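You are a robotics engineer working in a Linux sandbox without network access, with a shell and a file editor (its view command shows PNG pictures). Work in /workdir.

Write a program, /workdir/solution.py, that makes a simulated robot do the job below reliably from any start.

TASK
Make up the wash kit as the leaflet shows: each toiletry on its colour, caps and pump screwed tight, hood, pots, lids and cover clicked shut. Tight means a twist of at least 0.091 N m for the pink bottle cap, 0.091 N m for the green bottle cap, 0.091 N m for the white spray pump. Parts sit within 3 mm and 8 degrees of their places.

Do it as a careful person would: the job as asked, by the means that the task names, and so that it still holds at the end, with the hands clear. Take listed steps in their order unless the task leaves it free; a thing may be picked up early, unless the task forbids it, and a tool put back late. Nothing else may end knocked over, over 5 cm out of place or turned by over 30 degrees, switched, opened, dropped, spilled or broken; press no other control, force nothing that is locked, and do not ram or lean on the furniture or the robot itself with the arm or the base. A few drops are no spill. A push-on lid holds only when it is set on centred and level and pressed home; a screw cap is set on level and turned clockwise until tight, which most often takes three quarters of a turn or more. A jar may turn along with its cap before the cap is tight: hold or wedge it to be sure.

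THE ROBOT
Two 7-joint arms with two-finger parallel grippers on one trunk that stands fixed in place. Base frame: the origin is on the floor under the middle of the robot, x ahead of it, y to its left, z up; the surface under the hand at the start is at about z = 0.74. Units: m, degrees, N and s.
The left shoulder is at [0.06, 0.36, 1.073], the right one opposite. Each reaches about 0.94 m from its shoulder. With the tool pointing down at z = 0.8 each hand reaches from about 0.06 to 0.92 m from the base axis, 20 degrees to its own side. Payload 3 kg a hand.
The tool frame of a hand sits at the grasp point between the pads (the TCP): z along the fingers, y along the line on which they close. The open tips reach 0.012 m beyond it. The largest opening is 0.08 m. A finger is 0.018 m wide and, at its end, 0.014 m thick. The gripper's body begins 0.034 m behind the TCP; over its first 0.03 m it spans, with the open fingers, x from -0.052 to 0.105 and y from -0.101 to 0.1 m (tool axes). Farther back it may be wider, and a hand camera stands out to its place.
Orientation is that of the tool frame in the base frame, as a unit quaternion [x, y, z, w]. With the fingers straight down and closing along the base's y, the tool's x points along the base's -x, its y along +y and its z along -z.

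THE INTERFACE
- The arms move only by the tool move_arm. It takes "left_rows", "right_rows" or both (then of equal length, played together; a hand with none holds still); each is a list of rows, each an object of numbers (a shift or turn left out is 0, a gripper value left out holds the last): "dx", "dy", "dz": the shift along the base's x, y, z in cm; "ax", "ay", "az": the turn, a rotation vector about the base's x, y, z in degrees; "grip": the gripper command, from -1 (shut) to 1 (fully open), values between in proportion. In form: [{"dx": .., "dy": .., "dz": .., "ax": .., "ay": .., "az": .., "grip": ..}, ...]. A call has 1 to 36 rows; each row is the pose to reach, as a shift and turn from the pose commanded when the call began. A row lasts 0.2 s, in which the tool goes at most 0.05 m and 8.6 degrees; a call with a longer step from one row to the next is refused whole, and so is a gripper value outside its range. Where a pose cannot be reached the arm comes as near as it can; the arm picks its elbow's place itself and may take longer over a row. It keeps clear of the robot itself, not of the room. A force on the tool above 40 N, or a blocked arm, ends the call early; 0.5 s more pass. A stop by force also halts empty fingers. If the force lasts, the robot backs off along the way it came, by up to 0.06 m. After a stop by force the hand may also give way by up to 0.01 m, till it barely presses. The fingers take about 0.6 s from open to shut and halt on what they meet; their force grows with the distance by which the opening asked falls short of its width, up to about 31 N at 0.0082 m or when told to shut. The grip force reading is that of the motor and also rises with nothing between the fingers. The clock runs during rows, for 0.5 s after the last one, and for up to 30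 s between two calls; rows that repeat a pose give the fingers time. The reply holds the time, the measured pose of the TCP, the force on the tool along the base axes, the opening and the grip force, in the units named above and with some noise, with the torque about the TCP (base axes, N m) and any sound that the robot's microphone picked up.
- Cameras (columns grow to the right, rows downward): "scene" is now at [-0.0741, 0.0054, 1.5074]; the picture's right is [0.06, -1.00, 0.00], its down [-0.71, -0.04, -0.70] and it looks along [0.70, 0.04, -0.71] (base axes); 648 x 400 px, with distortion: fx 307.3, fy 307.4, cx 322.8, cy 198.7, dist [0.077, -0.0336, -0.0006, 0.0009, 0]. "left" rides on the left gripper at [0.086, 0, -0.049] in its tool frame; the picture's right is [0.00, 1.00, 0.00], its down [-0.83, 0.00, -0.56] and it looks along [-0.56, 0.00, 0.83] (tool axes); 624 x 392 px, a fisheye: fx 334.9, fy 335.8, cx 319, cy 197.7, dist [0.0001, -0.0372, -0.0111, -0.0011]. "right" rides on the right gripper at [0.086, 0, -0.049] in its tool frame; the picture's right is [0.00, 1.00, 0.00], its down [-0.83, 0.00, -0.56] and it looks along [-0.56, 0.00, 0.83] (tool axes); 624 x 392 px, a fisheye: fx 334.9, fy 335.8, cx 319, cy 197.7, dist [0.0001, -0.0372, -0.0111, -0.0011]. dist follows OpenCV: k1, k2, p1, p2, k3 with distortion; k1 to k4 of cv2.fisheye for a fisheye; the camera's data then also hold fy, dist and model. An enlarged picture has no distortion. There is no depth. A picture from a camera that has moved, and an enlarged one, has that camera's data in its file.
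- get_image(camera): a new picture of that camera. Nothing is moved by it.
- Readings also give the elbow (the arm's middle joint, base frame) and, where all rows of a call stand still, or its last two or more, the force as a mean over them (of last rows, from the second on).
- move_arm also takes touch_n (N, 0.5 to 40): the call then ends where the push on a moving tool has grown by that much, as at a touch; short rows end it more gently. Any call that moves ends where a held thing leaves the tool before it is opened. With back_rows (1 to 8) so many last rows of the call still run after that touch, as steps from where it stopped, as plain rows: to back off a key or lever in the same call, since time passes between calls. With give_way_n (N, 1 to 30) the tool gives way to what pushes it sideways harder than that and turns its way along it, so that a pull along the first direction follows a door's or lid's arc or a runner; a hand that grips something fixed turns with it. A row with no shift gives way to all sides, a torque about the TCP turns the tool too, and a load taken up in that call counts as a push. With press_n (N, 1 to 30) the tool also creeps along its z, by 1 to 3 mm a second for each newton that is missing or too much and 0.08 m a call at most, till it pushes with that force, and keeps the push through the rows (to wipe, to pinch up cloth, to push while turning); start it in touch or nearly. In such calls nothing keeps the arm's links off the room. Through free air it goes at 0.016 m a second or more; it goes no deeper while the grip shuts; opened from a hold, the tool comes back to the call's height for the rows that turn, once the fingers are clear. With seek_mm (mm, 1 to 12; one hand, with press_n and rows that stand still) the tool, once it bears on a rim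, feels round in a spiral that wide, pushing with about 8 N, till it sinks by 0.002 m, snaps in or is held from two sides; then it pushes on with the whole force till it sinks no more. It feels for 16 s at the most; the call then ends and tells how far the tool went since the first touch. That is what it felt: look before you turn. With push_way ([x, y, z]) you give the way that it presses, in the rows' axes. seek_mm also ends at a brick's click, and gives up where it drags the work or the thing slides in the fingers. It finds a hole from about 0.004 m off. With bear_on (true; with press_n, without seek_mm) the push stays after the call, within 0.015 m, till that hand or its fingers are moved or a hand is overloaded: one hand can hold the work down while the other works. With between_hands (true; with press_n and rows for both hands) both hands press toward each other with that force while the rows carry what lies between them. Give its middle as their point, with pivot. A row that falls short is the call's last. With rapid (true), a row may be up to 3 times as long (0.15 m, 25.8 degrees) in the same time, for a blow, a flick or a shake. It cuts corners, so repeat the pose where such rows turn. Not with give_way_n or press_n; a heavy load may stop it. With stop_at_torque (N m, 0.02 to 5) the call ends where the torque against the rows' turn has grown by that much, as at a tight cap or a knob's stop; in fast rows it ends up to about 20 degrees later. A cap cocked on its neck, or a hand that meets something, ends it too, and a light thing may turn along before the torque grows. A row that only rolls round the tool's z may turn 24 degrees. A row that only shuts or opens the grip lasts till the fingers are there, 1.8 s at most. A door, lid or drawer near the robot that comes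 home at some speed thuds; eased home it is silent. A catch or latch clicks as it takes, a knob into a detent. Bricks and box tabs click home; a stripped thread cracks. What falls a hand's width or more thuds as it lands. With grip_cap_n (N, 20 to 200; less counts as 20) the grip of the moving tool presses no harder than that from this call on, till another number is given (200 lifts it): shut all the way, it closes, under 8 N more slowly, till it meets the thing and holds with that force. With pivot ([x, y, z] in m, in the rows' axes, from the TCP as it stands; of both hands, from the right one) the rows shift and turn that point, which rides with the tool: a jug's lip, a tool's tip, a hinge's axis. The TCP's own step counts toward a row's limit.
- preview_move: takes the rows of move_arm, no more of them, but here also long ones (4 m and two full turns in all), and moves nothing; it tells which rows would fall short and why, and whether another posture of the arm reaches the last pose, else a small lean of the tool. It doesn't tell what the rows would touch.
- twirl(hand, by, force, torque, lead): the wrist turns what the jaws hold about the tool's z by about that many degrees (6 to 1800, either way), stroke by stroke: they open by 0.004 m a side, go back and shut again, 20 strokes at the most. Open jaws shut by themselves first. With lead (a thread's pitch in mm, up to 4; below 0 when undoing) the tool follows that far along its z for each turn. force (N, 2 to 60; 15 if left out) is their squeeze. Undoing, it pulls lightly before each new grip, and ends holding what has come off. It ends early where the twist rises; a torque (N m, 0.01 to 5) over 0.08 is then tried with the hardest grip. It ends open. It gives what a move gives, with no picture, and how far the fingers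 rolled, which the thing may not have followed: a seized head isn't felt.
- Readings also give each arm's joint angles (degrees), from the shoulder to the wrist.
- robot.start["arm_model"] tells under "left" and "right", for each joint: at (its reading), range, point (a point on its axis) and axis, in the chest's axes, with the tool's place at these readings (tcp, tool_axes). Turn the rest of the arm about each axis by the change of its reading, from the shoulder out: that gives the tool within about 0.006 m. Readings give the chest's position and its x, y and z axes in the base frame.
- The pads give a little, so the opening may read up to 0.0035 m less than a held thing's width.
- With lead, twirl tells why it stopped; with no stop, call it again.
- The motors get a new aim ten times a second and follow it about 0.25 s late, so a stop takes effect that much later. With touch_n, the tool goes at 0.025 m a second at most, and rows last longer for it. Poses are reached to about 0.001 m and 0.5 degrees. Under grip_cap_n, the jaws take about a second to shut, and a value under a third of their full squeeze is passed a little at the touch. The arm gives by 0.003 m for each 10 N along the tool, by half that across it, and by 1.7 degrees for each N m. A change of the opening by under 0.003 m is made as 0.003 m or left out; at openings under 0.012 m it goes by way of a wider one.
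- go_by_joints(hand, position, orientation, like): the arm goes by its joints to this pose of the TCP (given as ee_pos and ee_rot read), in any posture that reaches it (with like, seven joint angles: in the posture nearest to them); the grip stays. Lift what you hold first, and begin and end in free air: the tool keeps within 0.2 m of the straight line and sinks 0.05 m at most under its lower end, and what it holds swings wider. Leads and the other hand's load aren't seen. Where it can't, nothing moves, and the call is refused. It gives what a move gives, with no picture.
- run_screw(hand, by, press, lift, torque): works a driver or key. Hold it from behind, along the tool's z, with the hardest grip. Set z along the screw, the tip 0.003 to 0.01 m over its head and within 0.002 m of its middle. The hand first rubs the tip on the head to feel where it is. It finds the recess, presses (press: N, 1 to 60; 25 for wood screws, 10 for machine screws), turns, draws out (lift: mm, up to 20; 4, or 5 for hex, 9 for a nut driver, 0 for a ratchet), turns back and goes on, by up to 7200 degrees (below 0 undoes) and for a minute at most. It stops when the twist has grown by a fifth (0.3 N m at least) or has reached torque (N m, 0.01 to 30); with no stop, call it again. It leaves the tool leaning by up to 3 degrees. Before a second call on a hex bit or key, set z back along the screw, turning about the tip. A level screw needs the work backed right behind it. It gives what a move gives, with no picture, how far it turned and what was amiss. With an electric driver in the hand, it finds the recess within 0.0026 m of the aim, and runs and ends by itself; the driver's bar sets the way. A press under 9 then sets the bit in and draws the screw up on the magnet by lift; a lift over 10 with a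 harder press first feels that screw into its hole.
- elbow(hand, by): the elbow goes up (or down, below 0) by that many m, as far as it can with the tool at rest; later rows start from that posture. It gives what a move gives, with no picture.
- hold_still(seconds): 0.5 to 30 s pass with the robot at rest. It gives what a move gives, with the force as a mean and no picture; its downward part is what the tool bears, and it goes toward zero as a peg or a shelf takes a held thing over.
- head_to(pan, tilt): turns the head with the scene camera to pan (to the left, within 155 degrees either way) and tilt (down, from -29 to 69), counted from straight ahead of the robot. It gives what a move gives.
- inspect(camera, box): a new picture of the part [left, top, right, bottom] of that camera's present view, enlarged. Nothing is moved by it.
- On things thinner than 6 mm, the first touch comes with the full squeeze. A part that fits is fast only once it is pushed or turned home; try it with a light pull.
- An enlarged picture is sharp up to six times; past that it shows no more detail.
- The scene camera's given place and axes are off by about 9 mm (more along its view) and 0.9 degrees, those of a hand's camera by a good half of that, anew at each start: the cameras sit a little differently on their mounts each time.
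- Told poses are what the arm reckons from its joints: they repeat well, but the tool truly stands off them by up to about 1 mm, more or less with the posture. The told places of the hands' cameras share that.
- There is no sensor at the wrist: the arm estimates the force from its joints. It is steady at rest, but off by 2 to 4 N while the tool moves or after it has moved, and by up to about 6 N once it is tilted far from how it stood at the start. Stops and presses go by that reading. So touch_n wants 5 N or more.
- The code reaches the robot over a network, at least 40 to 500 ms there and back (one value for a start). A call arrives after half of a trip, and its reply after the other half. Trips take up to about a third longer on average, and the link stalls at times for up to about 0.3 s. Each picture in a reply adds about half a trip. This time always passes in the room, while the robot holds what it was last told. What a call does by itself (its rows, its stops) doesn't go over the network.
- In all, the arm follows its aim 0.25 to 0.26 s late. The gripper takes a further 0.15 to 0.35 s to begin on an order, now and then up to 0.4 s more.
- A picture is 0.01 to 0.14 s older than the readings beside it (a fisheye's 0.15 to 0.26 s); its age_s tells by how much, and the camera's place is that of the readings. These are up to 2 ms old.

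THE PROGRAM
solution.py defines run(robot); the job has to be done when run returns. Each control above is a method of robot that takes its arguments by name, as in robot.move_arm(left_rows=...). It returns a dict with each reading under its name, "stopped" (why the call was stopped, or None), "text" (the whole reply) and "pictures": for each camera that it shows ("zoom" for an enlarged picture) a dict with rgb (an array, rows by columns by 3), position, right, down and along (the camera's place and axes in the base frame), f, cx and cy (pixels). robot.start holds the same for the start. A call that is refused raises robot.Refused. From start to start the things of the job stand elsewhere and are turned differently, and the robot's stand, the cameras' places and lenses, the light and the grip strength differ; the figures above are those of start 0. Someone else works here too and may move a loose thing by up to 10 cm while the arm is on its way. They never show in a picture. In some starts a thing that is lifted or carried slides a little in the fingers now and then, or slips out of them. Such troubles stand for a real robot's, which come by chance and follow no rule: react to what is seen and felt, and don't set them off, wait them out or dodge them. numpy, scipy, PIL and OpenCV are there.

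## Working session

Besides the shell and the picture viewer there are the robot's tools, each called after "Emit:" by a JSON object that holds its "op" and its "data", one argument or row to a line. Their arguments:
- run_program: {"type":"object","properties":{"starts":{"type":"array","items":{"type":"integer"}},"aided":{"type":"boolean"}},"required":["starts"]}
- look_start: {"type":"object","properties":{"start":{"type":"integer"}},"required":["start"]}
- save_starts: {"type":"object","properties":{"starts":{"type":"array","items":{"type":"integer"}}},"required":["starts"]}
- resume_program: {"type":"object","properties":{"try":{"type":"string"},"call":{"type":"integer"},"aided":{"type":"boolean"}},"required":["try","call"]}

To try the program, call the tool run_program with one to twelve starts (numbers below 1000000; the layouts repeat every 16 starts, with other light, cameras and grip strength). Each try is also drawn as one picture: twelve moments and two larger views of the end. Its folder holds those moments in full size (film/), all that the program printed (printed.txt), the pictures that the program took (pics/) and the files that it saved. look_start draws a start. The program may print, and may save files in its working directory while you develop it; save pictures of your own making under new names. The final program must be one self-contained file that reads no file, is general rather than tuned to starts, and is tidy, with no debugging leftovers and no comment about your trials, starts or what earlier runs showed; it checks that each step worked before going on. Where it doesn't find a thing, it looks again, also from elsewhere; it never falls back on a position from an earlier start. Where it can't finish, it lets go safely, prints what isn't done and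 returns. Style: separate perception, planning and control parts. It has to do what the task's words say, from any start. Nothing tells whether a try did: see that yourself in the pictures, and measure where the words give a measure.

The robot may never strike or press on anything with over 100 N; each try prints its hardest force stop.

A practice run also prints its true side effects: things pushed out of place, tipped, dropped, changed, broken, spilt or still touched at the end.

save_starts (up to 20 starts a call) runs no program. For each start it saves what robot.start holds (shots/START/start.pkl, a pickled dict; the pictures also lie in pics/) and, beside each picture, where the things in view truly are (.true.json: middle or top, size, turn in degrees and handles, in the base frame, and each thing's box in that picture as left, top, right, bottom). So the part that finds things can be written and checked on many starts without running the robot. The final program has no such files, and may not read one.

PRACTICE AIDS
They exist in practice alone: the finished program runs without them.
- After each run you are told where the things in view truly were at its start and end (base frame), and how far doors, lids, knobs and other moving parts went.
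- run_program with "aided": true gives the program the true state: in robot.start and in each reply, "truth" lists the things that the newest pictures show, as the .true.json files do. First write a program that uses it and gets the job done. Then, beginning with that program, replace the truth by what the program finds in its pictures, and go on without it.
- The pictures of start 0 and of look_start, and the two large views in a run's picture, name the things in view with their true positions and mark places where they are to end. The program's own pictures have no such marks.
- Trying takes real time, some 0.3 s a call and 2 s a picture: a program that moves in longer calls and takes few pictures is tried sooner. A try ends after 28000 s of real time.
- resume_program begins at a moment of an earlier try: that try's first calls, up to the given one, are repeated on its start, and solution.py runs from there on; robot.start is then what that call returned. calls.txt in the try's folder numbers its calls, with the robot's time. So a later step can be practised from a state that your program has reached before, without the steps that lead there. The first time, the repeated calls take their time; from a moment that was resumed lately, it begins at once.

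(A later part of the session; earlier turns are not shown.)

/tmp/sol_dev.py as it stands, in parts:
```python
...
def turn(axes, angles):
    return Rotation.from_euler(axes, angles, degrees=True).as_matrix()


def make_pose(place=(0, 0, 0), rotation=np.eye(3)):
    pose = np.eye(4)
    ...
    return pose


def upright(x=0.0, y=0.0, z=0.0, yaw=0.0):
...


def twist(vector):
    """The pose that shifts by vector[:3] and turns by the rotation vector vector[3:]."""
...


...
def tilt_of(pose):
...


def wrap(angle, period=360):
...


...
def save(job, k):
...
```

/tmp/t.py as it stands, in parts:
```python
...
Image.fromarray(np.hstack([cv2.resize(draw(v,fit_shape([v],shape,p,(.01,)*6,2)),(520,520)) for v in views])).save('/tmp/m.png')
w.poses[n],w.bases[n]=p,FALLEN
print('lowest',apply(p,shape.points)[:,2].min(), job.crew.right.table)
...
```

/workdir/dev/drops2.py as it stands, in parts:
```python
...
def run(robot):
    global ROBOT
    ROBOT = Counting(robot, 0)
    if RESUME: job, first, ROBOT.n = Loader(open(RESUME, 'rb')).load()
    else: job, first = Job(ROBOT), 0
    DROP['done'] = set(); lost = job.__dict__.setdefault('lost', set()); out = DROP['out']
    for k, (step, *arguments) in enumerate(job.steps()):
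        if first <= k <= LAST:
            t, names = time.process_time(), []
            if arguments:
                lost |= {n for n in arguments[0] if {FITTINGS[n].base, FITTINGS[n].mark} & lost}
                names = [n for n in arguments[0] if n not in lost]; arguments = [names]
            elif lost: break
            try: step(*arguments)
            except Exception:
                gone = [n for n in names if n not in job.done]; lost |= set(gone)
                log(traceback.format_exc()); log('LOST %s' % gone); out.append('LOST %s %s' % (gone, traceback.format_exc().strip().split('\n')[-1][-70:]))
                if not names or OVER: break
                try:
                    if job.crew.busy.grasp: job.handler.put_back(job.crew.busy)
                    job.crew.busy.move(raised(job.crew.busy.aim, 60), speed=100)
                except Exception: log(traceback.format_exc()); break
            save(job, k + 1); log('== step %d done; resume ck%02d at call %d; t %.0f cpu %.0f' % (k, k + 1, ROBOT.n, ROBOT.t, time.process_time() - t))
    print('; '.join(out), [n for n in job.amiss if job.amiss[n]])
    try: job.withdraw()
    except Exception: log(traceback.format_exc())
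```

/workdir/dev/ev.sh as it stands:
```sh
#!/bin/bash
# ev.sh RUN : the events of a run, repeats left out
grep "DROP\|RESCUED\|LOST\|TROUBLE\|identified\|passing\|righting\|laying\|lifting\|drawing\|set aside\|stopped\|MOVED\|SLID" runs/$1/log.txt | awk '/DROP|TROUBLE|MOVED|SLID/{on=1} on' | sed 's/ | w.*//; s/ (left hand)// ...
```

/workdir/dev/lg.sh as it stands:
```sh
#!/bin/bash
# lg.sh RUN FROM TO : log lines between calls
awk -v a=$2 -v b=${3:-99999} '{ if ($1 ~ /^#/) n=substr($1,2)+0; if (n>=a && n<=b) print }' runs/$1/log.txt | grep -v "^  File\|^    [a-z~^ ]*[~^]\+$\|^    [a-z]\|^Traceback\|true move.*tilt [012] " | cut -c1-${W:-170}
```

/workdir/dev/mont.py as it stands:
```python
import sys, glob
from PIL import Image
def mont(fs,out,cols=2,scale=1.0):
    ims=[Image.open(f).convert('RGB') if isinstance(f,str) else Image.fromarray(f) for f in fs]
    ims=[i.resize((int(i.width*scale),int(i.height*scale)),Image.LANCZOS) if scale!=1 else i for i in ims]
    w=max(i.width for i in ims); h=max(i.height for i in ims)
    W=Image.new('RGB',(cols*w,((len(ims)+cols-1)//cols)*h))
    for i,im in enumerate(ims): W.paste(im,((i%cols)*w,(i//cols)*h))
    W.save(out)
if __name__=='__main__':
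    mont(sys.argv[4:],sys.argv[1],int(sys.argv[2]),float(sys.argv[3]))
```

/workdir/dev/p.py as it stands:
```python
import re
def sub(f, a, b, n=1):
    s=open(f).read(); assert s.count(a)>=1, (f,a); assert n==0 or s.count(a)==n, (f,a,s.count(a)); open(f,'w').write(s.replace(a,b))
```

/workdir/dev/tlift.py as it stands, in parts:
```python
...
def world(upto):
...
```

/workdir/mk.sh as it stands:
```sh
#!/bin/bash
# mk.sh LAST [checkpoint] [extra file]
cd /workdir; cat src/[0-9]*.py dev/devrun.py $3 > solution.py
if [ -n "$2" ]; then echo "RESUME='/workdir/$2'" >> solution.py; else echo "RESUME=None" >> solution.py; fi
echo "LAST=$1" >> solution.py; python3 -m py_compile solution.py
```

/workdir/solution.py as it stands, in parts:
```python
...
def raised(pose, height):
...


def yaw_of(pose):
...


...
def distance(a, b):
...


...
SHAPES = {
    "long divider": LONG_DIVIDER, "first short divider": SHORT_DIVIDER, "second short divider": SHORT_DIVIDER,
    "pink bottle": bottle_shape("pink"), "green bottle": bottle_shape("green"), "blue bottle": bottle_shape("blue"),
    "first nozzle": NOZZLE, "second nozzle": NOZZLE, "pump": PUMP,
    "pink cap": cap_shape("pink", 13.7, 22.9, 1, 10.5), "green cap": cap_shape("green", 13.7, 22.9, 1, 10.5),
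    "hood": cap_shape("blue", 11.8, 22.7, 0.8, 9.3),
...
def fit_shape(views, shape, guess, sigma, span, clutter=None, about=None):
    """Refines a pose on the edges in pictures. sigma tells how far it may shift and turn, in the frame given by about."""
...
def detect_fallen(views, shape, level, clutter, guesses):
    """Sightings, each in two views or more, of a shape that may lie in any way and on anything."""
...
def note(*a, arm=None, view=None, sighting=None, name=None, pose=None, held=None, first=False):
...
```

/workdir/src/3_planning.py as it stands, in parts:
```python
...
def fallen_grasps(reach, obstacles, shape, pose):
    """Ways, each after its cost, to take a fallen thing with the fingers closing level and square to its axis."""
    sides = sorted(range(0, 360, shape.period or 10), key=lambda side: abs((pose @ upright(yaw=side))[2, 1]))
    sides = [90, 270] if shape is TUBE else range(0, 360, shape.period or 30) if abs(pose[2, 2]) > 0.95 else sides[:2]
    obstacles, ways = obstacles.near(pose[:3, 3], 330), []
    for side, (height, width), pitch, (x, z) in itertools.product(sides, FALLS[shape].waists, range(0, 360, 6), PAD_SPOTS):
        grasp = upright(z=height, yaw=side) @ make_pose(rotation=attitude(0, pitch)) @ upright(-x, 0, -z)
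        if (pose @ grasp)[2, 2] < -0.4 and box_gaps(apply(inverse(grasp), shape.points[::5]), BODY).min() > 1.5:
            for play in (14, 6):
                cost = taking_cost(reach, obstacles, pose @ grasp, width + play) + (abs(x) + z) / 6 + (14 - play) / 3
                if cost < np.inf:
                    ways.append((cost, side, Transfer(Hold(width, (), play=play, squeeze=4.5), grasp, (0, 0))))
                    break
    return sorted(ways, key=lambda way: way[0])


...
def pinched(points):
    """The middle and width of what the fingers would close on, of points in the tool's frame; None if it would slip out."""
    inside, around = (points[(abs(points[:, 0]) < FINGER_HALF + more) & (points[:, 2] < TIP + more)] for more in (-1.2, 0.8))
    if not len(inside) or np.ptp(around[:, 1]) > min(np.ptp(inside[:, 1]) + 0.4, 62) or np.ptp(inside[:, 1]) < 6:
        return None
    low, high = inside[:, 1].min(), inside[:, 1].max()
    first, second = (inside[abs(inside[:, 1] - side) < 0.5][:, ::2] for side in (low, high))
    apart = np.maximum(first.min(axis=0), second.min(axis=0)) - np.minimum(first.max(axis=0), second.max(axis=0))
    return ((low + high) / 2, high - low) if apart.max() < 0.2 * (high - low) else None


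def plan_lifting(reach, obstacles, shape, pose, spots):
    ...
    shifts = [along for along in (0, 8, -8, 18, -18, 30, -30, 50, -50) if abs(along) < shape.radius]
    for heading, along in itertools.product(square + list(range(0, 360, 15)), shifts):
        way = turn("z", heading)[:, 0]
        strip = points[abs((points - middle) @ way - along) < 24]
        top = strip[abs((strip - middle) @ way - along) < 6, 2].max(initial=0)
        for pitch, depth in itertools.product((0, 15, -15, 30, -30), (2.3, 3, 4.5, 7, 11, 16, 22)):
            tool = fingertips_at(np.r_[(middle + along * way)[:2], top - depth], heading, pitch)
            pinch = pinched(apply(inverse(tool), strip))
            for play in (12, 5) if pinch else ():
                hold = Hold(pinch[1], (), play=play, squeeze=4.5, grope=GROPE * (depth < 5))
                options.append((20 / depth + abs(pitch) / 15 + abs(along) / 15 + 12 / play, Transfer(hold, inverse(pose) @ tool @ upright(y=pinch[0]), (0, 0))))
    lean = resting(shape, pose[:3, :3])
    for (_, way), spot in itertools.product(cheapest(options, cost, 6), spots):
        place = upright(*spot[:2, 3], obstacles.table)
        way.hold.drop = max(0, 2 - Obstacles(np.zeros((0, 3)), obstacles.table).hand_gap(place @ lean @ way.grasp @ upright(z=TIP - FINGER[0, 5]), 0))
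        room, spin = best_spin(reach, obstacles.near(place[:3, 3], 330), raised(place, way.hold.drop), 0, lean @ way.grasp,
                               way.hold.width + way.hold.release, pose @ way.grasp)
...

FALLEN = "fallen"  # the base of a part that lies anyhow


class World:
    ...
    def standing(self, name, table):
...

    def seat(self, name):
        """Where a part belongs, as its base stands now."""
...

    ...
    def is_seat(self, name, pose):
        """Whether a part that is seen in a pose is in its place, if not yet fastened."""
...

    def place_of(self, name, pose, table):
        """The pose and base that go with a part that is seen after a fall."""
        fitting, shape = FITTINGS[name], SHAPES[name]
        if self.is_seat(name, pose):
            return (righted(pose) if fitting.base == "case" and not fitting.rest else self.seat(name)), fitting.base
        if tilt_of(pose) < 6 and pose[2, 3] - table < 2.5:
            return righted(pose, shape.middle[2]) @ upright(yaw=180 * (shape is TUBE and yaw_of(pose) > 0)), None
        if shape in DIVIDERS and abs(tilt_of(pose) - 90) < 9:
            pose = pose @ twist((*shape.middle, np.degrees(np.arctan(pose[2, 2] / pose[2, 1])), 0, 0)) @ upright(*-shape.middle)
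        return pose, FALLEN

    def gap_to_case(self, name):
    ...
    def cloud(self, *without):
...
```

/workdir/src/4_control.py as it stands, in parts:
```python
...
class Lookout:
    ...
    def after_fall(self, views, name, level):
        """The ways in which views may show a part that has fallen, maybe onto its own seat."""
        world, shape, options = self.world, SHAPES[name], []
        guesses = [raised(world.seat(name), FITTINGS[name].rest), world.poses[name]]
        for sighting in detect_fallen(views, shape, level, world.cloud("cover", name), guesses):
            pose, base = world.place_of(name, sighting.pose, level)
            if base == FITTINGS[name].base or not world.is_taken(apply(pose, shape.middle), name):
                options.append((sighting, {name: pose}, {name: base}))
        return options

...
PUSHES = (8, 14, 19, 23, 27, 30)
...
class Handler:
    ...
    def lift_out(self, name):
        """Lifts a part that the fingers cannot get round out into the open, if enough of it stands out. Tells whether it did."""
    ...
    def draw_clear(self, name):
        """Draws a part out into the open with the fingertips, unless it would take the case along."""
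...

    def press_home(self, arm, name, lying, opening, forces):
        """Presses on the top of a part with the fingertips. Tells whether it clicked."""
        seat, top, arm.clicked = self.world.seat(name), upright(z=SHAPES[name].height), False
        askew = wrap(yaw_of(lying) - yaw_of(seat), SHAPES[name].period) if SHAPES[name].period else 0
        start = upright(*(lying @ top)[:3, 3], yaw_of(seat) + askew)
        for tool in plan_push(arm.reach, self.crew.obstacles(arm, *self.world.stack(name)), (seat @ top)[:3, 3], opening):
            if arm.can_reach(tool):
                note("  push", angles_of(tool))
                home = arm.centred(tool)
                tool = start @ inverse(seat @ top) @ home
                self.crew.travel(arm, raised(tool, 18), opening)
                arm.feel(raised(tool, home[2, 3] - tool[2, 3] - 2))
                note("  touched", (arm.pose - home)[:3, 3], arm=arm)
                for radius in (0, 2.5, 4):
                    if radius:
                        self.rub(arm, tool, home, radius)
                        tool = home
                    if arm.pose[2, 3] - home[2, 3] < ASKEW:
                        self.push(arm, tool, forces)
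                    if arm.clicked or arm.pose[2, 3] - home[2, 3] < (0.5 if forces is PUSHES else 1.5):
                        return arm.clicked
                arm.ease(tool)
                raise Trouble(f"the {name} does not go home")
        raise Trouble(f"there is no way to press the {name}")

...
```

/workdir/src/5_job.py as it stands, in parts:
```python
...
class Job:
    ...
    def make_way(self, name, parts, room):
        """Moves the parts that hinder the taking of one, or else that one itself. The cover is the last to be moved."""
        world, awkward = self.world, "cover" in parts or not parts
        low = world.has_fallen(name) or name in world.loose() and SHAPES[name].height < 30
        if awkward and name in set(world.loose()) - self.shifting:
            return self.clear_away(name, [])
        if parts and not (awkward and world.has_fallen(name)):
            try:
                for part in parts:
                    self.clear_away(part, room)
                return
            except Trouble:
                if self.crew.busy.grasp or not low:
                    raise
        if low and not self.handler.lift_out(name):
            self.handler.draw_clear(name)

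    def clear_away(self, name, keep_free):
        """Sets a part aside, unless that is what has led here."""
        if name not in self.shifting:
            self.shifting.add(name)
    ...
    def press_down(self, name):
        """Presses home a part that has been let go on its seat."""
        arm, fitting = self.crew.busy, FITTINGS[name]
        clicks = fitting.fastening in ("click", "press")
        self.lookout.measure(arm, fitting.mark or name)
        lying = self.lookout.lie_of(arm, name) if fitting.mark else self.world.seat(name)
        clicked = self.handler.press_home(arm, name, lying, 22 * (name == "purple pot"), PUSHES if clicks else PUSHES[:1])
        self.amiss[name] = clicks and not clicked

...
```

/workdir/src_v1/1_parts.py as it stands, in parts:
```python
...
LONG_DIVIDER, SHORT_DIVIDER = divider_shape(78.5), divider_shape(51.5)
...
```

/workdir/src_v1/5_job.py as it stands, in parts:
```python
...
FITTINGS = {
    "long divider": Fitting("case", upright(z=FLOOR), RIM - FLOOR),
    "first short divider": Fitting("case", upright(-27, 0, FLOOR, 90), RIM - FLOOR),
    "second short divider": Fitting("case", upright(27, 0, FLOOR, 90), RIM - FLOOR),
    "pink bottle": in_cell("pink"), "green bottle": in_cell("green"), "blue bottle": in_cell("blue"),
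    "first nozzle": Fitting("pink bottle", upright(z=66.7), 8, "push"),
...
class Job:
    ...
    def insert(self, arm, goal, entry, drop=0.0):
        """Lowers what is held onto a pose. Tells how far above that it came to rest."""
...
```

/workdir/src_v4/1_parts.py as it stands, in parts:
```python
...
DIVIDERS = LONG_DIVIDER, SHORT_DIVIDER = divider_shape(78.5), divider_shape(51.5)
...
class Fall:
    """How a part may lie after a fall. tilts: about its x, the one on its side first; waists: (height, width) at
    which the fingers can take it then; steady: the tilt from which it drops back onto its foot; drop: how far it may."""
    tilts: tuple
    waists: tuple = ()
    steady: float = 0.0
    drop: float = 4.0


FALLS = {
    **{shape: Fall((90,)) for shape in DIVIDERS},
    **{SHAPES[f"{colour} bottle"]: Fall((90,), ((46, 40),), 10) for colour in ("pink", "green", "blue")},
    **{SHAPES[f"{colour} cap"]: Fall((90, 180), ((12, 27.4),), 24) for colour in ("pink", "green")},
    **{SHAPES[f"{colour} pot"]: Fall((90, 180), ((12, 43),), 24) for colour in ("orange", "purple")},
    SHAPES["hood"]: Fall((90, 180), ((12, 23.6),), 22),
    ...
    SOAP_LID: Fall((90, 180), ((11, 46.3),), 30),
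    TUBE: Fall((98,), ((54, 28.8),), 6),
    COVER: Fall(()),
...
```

View /tmp/m.png

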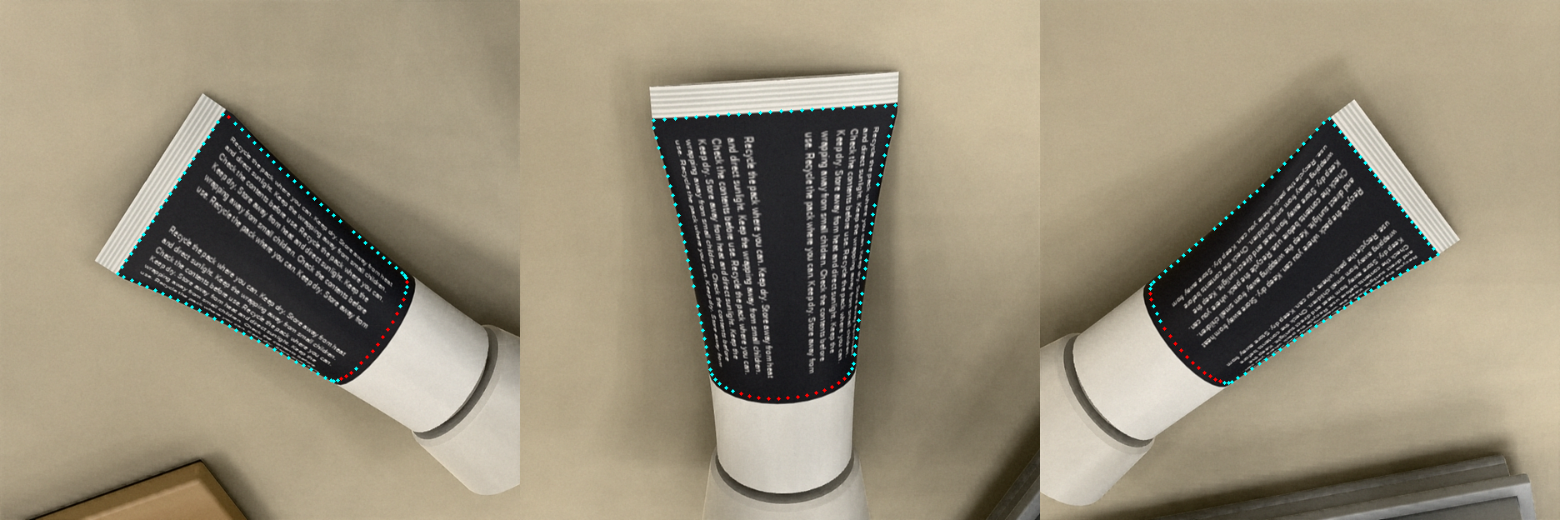

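```bash
cd /workdir; python3 - <<'E'
import sys; sys.path.insert(0,'dev')
from p import sub
f='src/3_planning.py'
sub(f,"""        if shape in DIVIDERS and abs(tilt_of(pose) - 90) < 9:
            pose = pose @ twist((*shape.middle, np.degrees(np.arctan(pose[2, 2] / pose[2, 1])), 0, 0)) @ upright(*-shape.middle)
        return pose, FALLEN
""","""        return levelled(shape, pose), FALLEN
""")
sub(f,'''FALLEN = "fallen"  # the base of a part that lies anyhow
''','''def levelled(shape, pose):
    """The pose of a lying thing, rolled about its length so that two of its sides are level, if that is a small change."""
    if shape in DIVIDERS:
        roll = wrap(np.degrees(np.arctan2(pose[2, 2], pose[2, 1])), 180)
        return pose @ twist((*shape.middle, roll, 0, 0)) @ upright(*-shape.middle) if abs(roll) < 9 else pose
    roll = wrap(np.degrees(np.arctan2(pose[2, 1], pose[2, 0])), 90)
    return pose @ upright(yaw=roll) if abs(pose[2, 2]) < 0.95 and (abs(roll) < 14 or not shape.period) else pose


FALLEN = "fallen"  # the base of a part that lies anyhow
''')
sub(f,"for play in (12, 5) if pinch else ():","for play in (12, 5) if pinch and pinch[1] > FALLS[shape].narrowest else ():")
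f='src/1_parts.py'
sub(f,"""drop: how far it may.\"\"\"""","""drop: how far it may;
    narrowest: the least width to which it may be pinched.\"\"\"""")
sub(f,"""    drop: float = 4.0
""","""    drop: float = 4.0
    narrowest: float = 6.0
""")
sub(f,"Fall((90, 180), ((12, 43),), 24) for","Fall((90, 180), ((12, 43),), 24, narrowest=42) for")
sub(f,"Fall((98,), ((54, 28.8),), 6)","Fall((98,), ((54, 28.8), (28, 26)), 6)")
sub('src/3_planning.py'," or np.ptp(inside[:, 1]) < 6:",":")
sub('dev/drops2.py',"if not names or OVER: break","if not names or OVER: save(job, 20); break")
E
sed -i 's/^w.poses\[n\],w.bases\[n\]=p,FALLEN/p,_=w.poses[n],w.bases[n]=w.place_of(n,p,739.5); print(p)/' /tmp/t.py; python3 /tmp/t.py | sed 's/np.float64//g' | cut -c1-300 | tail -11
python3 - <<'E'
import sys; sys.path.insert(0,'/workdir/dev')
from ck import *
for t in (85,95,-85,-95): print(tilt_of(levelled(LONG_DIVIDER,upright(0,0,0,30)@make_pose(rotation=turn('yx',(0,t))))))
E
```

```text
[[   0.36   -0.14   -0.92  705.58]
 [  -0.93   -0.05   -0.36 -128.79]
 [   0.      0.99   -0.15  756.05]
 [   0.      0.      0.      1.  ]]
lowest 737.7201869073829 739.4826446669675
left 81 [((-159.0), (-21.0), (0.0)), ((-159.0), (-21.0), (0.0)), ((-159.0), (-33.0), (0.0)), ((21.0), (21.0), (-0.0)), ((-159.0), (-9.0), (0.0)), ((21.0), (9.0), (-0.0)), ((-159.0), (-45.0), (0.0)), ((-159.0), (-27.0), (0.0)), ((-159.0), (-21.0), (0.0)), ((-159.0), (-33.0), (0.0)), ((-159.0), (-27.0
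['(550.0 -140.0 739.0 y-68.8)', '(550.0 -100.0 739.0 y-68.8)', '(550.0 -60.0 739.0 y-68.8)', '(550.0 -20.0 739.0 y-68.8)', '(580.0 -120.0 739.0 y-68.8)']
6 2
right 55 [((21.0), (3.0), (-0.0)), ((21.0), (-3.0), (-0.0)), ((21.0), (-15.0), (-0.0)), ((-159.0), (-3.0), (0.0)), ((21.0), (-9.0), (-0.0)), ((21.0), (3.0), (-0.0)), ((21.0), (3.0), (-0.0)), ((21.0), (9.0), (-0.0)), ((21.0), (15.0), (-0.0)), ((-159.0), (9.0), (0.0)), ((-159.0), (-3.0), (0.0)), ((21.
['(590.0 -180.0 739.5 y-68.8)', '(710.0 -140.0 739.5 y-68.8)', '(580.0 -220.0 739.5 y-68.8)', '(550.0 -160.0 739.5 y-68.8)', '(620.0 -160.0 739.5 y-68.8)']
0 2
90.0
90.00000000000001
90.00000000000001
90.00000000000001
```

```bash
cd /workdir; grep "== step" runs/045_start66/log.txt | cut -c1-50; ./mk.sh 11 runs/045_start66/ck07.pkl dev/drops2.py; echo "SEED=2;FAR=.85;OVER=True;DROPPING={n:1 for n in FITTINGS if n!='cover'}" >> solution.py
```

```text
== step 0 done; resume ck01 at call 61; t 178 cpu 
== step 1 done; resume ck02 at call 82; t 224 cpu 
== step 2 done; resume ck03 at call 109; t 284 cpu
== step 3 done; resume ck04 at call 202; t 493 cpu
== step 4 done; resume ck05 at call 273; t 645 cpu
== step 5 done; resume ck06 at call 388; t 904 cpu
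== step 6 done; resume ck07 at call 664; t 1524 cp
== step 7 done; resume ck08 at call 757; t 1744 cp
== step 8 done; resume ck09 at call 863; t 1976 cp
== step 9 done; resume ck10 at call 938; t 2208 cp
```

Emit:
{"op": "resume_program", "data": {
  "try": "runs/045_start66",
  "call": 664,
  "aided": true
}}

```text
start 66: the program ran to its end; ended at 3201 s after 472 calls; force stops 0; side effects: none; picture: runs/047_start66/film.png
truly, at the start (base frame, m): grey wash case middle [0.689, 0.006, 0.752], turned -99.0 degrees; long divider middle [0.852, 0.287, 0.757], turned -94.0 degrees; short divider middle [0.812, 0.29, 0.757], turned -94.0 degrees; short divider middle [0.772, 0.293, 0.757], turned -94.0 degrees; pink travel bottle middle [0.728, 0.141, 0.777], turned -83.0 degrees; white bottle nozzle middle [0.722, -0.203, 0.756], turned -105.0 degrees; green travel bottle middle [0.676, 0.212, 0.777], turned -51.0 degrees; white bottle nozzle middle [0.707, -0.259, 0.756], turned -105.0 degrees; blue spray bottle middle [0.679, 0.327, 0.777], turned -93.0 degrees; orange cream pot middle [0.573, 0.167, 0.753], turned -96.0 degrees; yellow soap holder middle [0.573, 0.247, 0.748], turned -81.0 degrees; small soap cake middle [0.601, 0.347, 0.75], turned -92.0 degrees; small black tube middle [0.603, 0.417, 0.784], turned -91.0 degrees; pink bottle cap middle [0.553, -0.208, 0.752], turned -61.0 degrees; green bottle cap middle [0.611, -0.168, 0.752], turned -57.0 degrees; white spray pump middle [0.686, -0.335, 0.795], turned -105.0 degrees
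truly, at the end (base frame, m): grey wash case middle [0.672, 0.001, 0.752], turned -90.0 degrees; long divider middle [0.672, 0.001, 0.753], turned -90.0 degrees; short divider middle [0.672, 0.028, 0.753], turned 0.0 degrees; short divider middle [0.671, -0.026, 0.753], turned 0.0 degrees; pink travel bottle middle [0.699, 0.055, 0.781], turned -91.0 degrees; white bottle nozzle middle [0.699, 0.055, 0.819], turned -108.0 degrees; green travel bottle middle [0.698, 0.0, 0.781], turned -89.0 degrees; white bottle nozzle middle [0.698, 0.001, 0.819], turned -102.0 degrees; blue spray bottle middle [0.698, -0.052, 0.781], turned -88.0 degrees; orange cream pot middle [0.648, 0.058, 0.757], turned -102.0 degrees; yellow soap holder middle [0.646, 0.002, 0.752], turned -92.0 degrees; small soap cake middle [0.645, 0.001, 0.758], turned -2.0 degrees; small black tube middle [0.645, -0.053, 0.788], turned -91.0 degrees; pink bottle cap middle [0.699, 0.055, 0.819], turned -39.0 degrees; green bottle cap middle [0.698, 0.0, 0.819], turned 33.0 degrees; white spray pump middle [0.698, -0.052, 0.796], turned -103.0 degrees
soap holder:16; orange pot:50; tube:29; purple pot:124; LOST ['soap'] <run_path>.Trouble: there is no way to get at the soap []
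```

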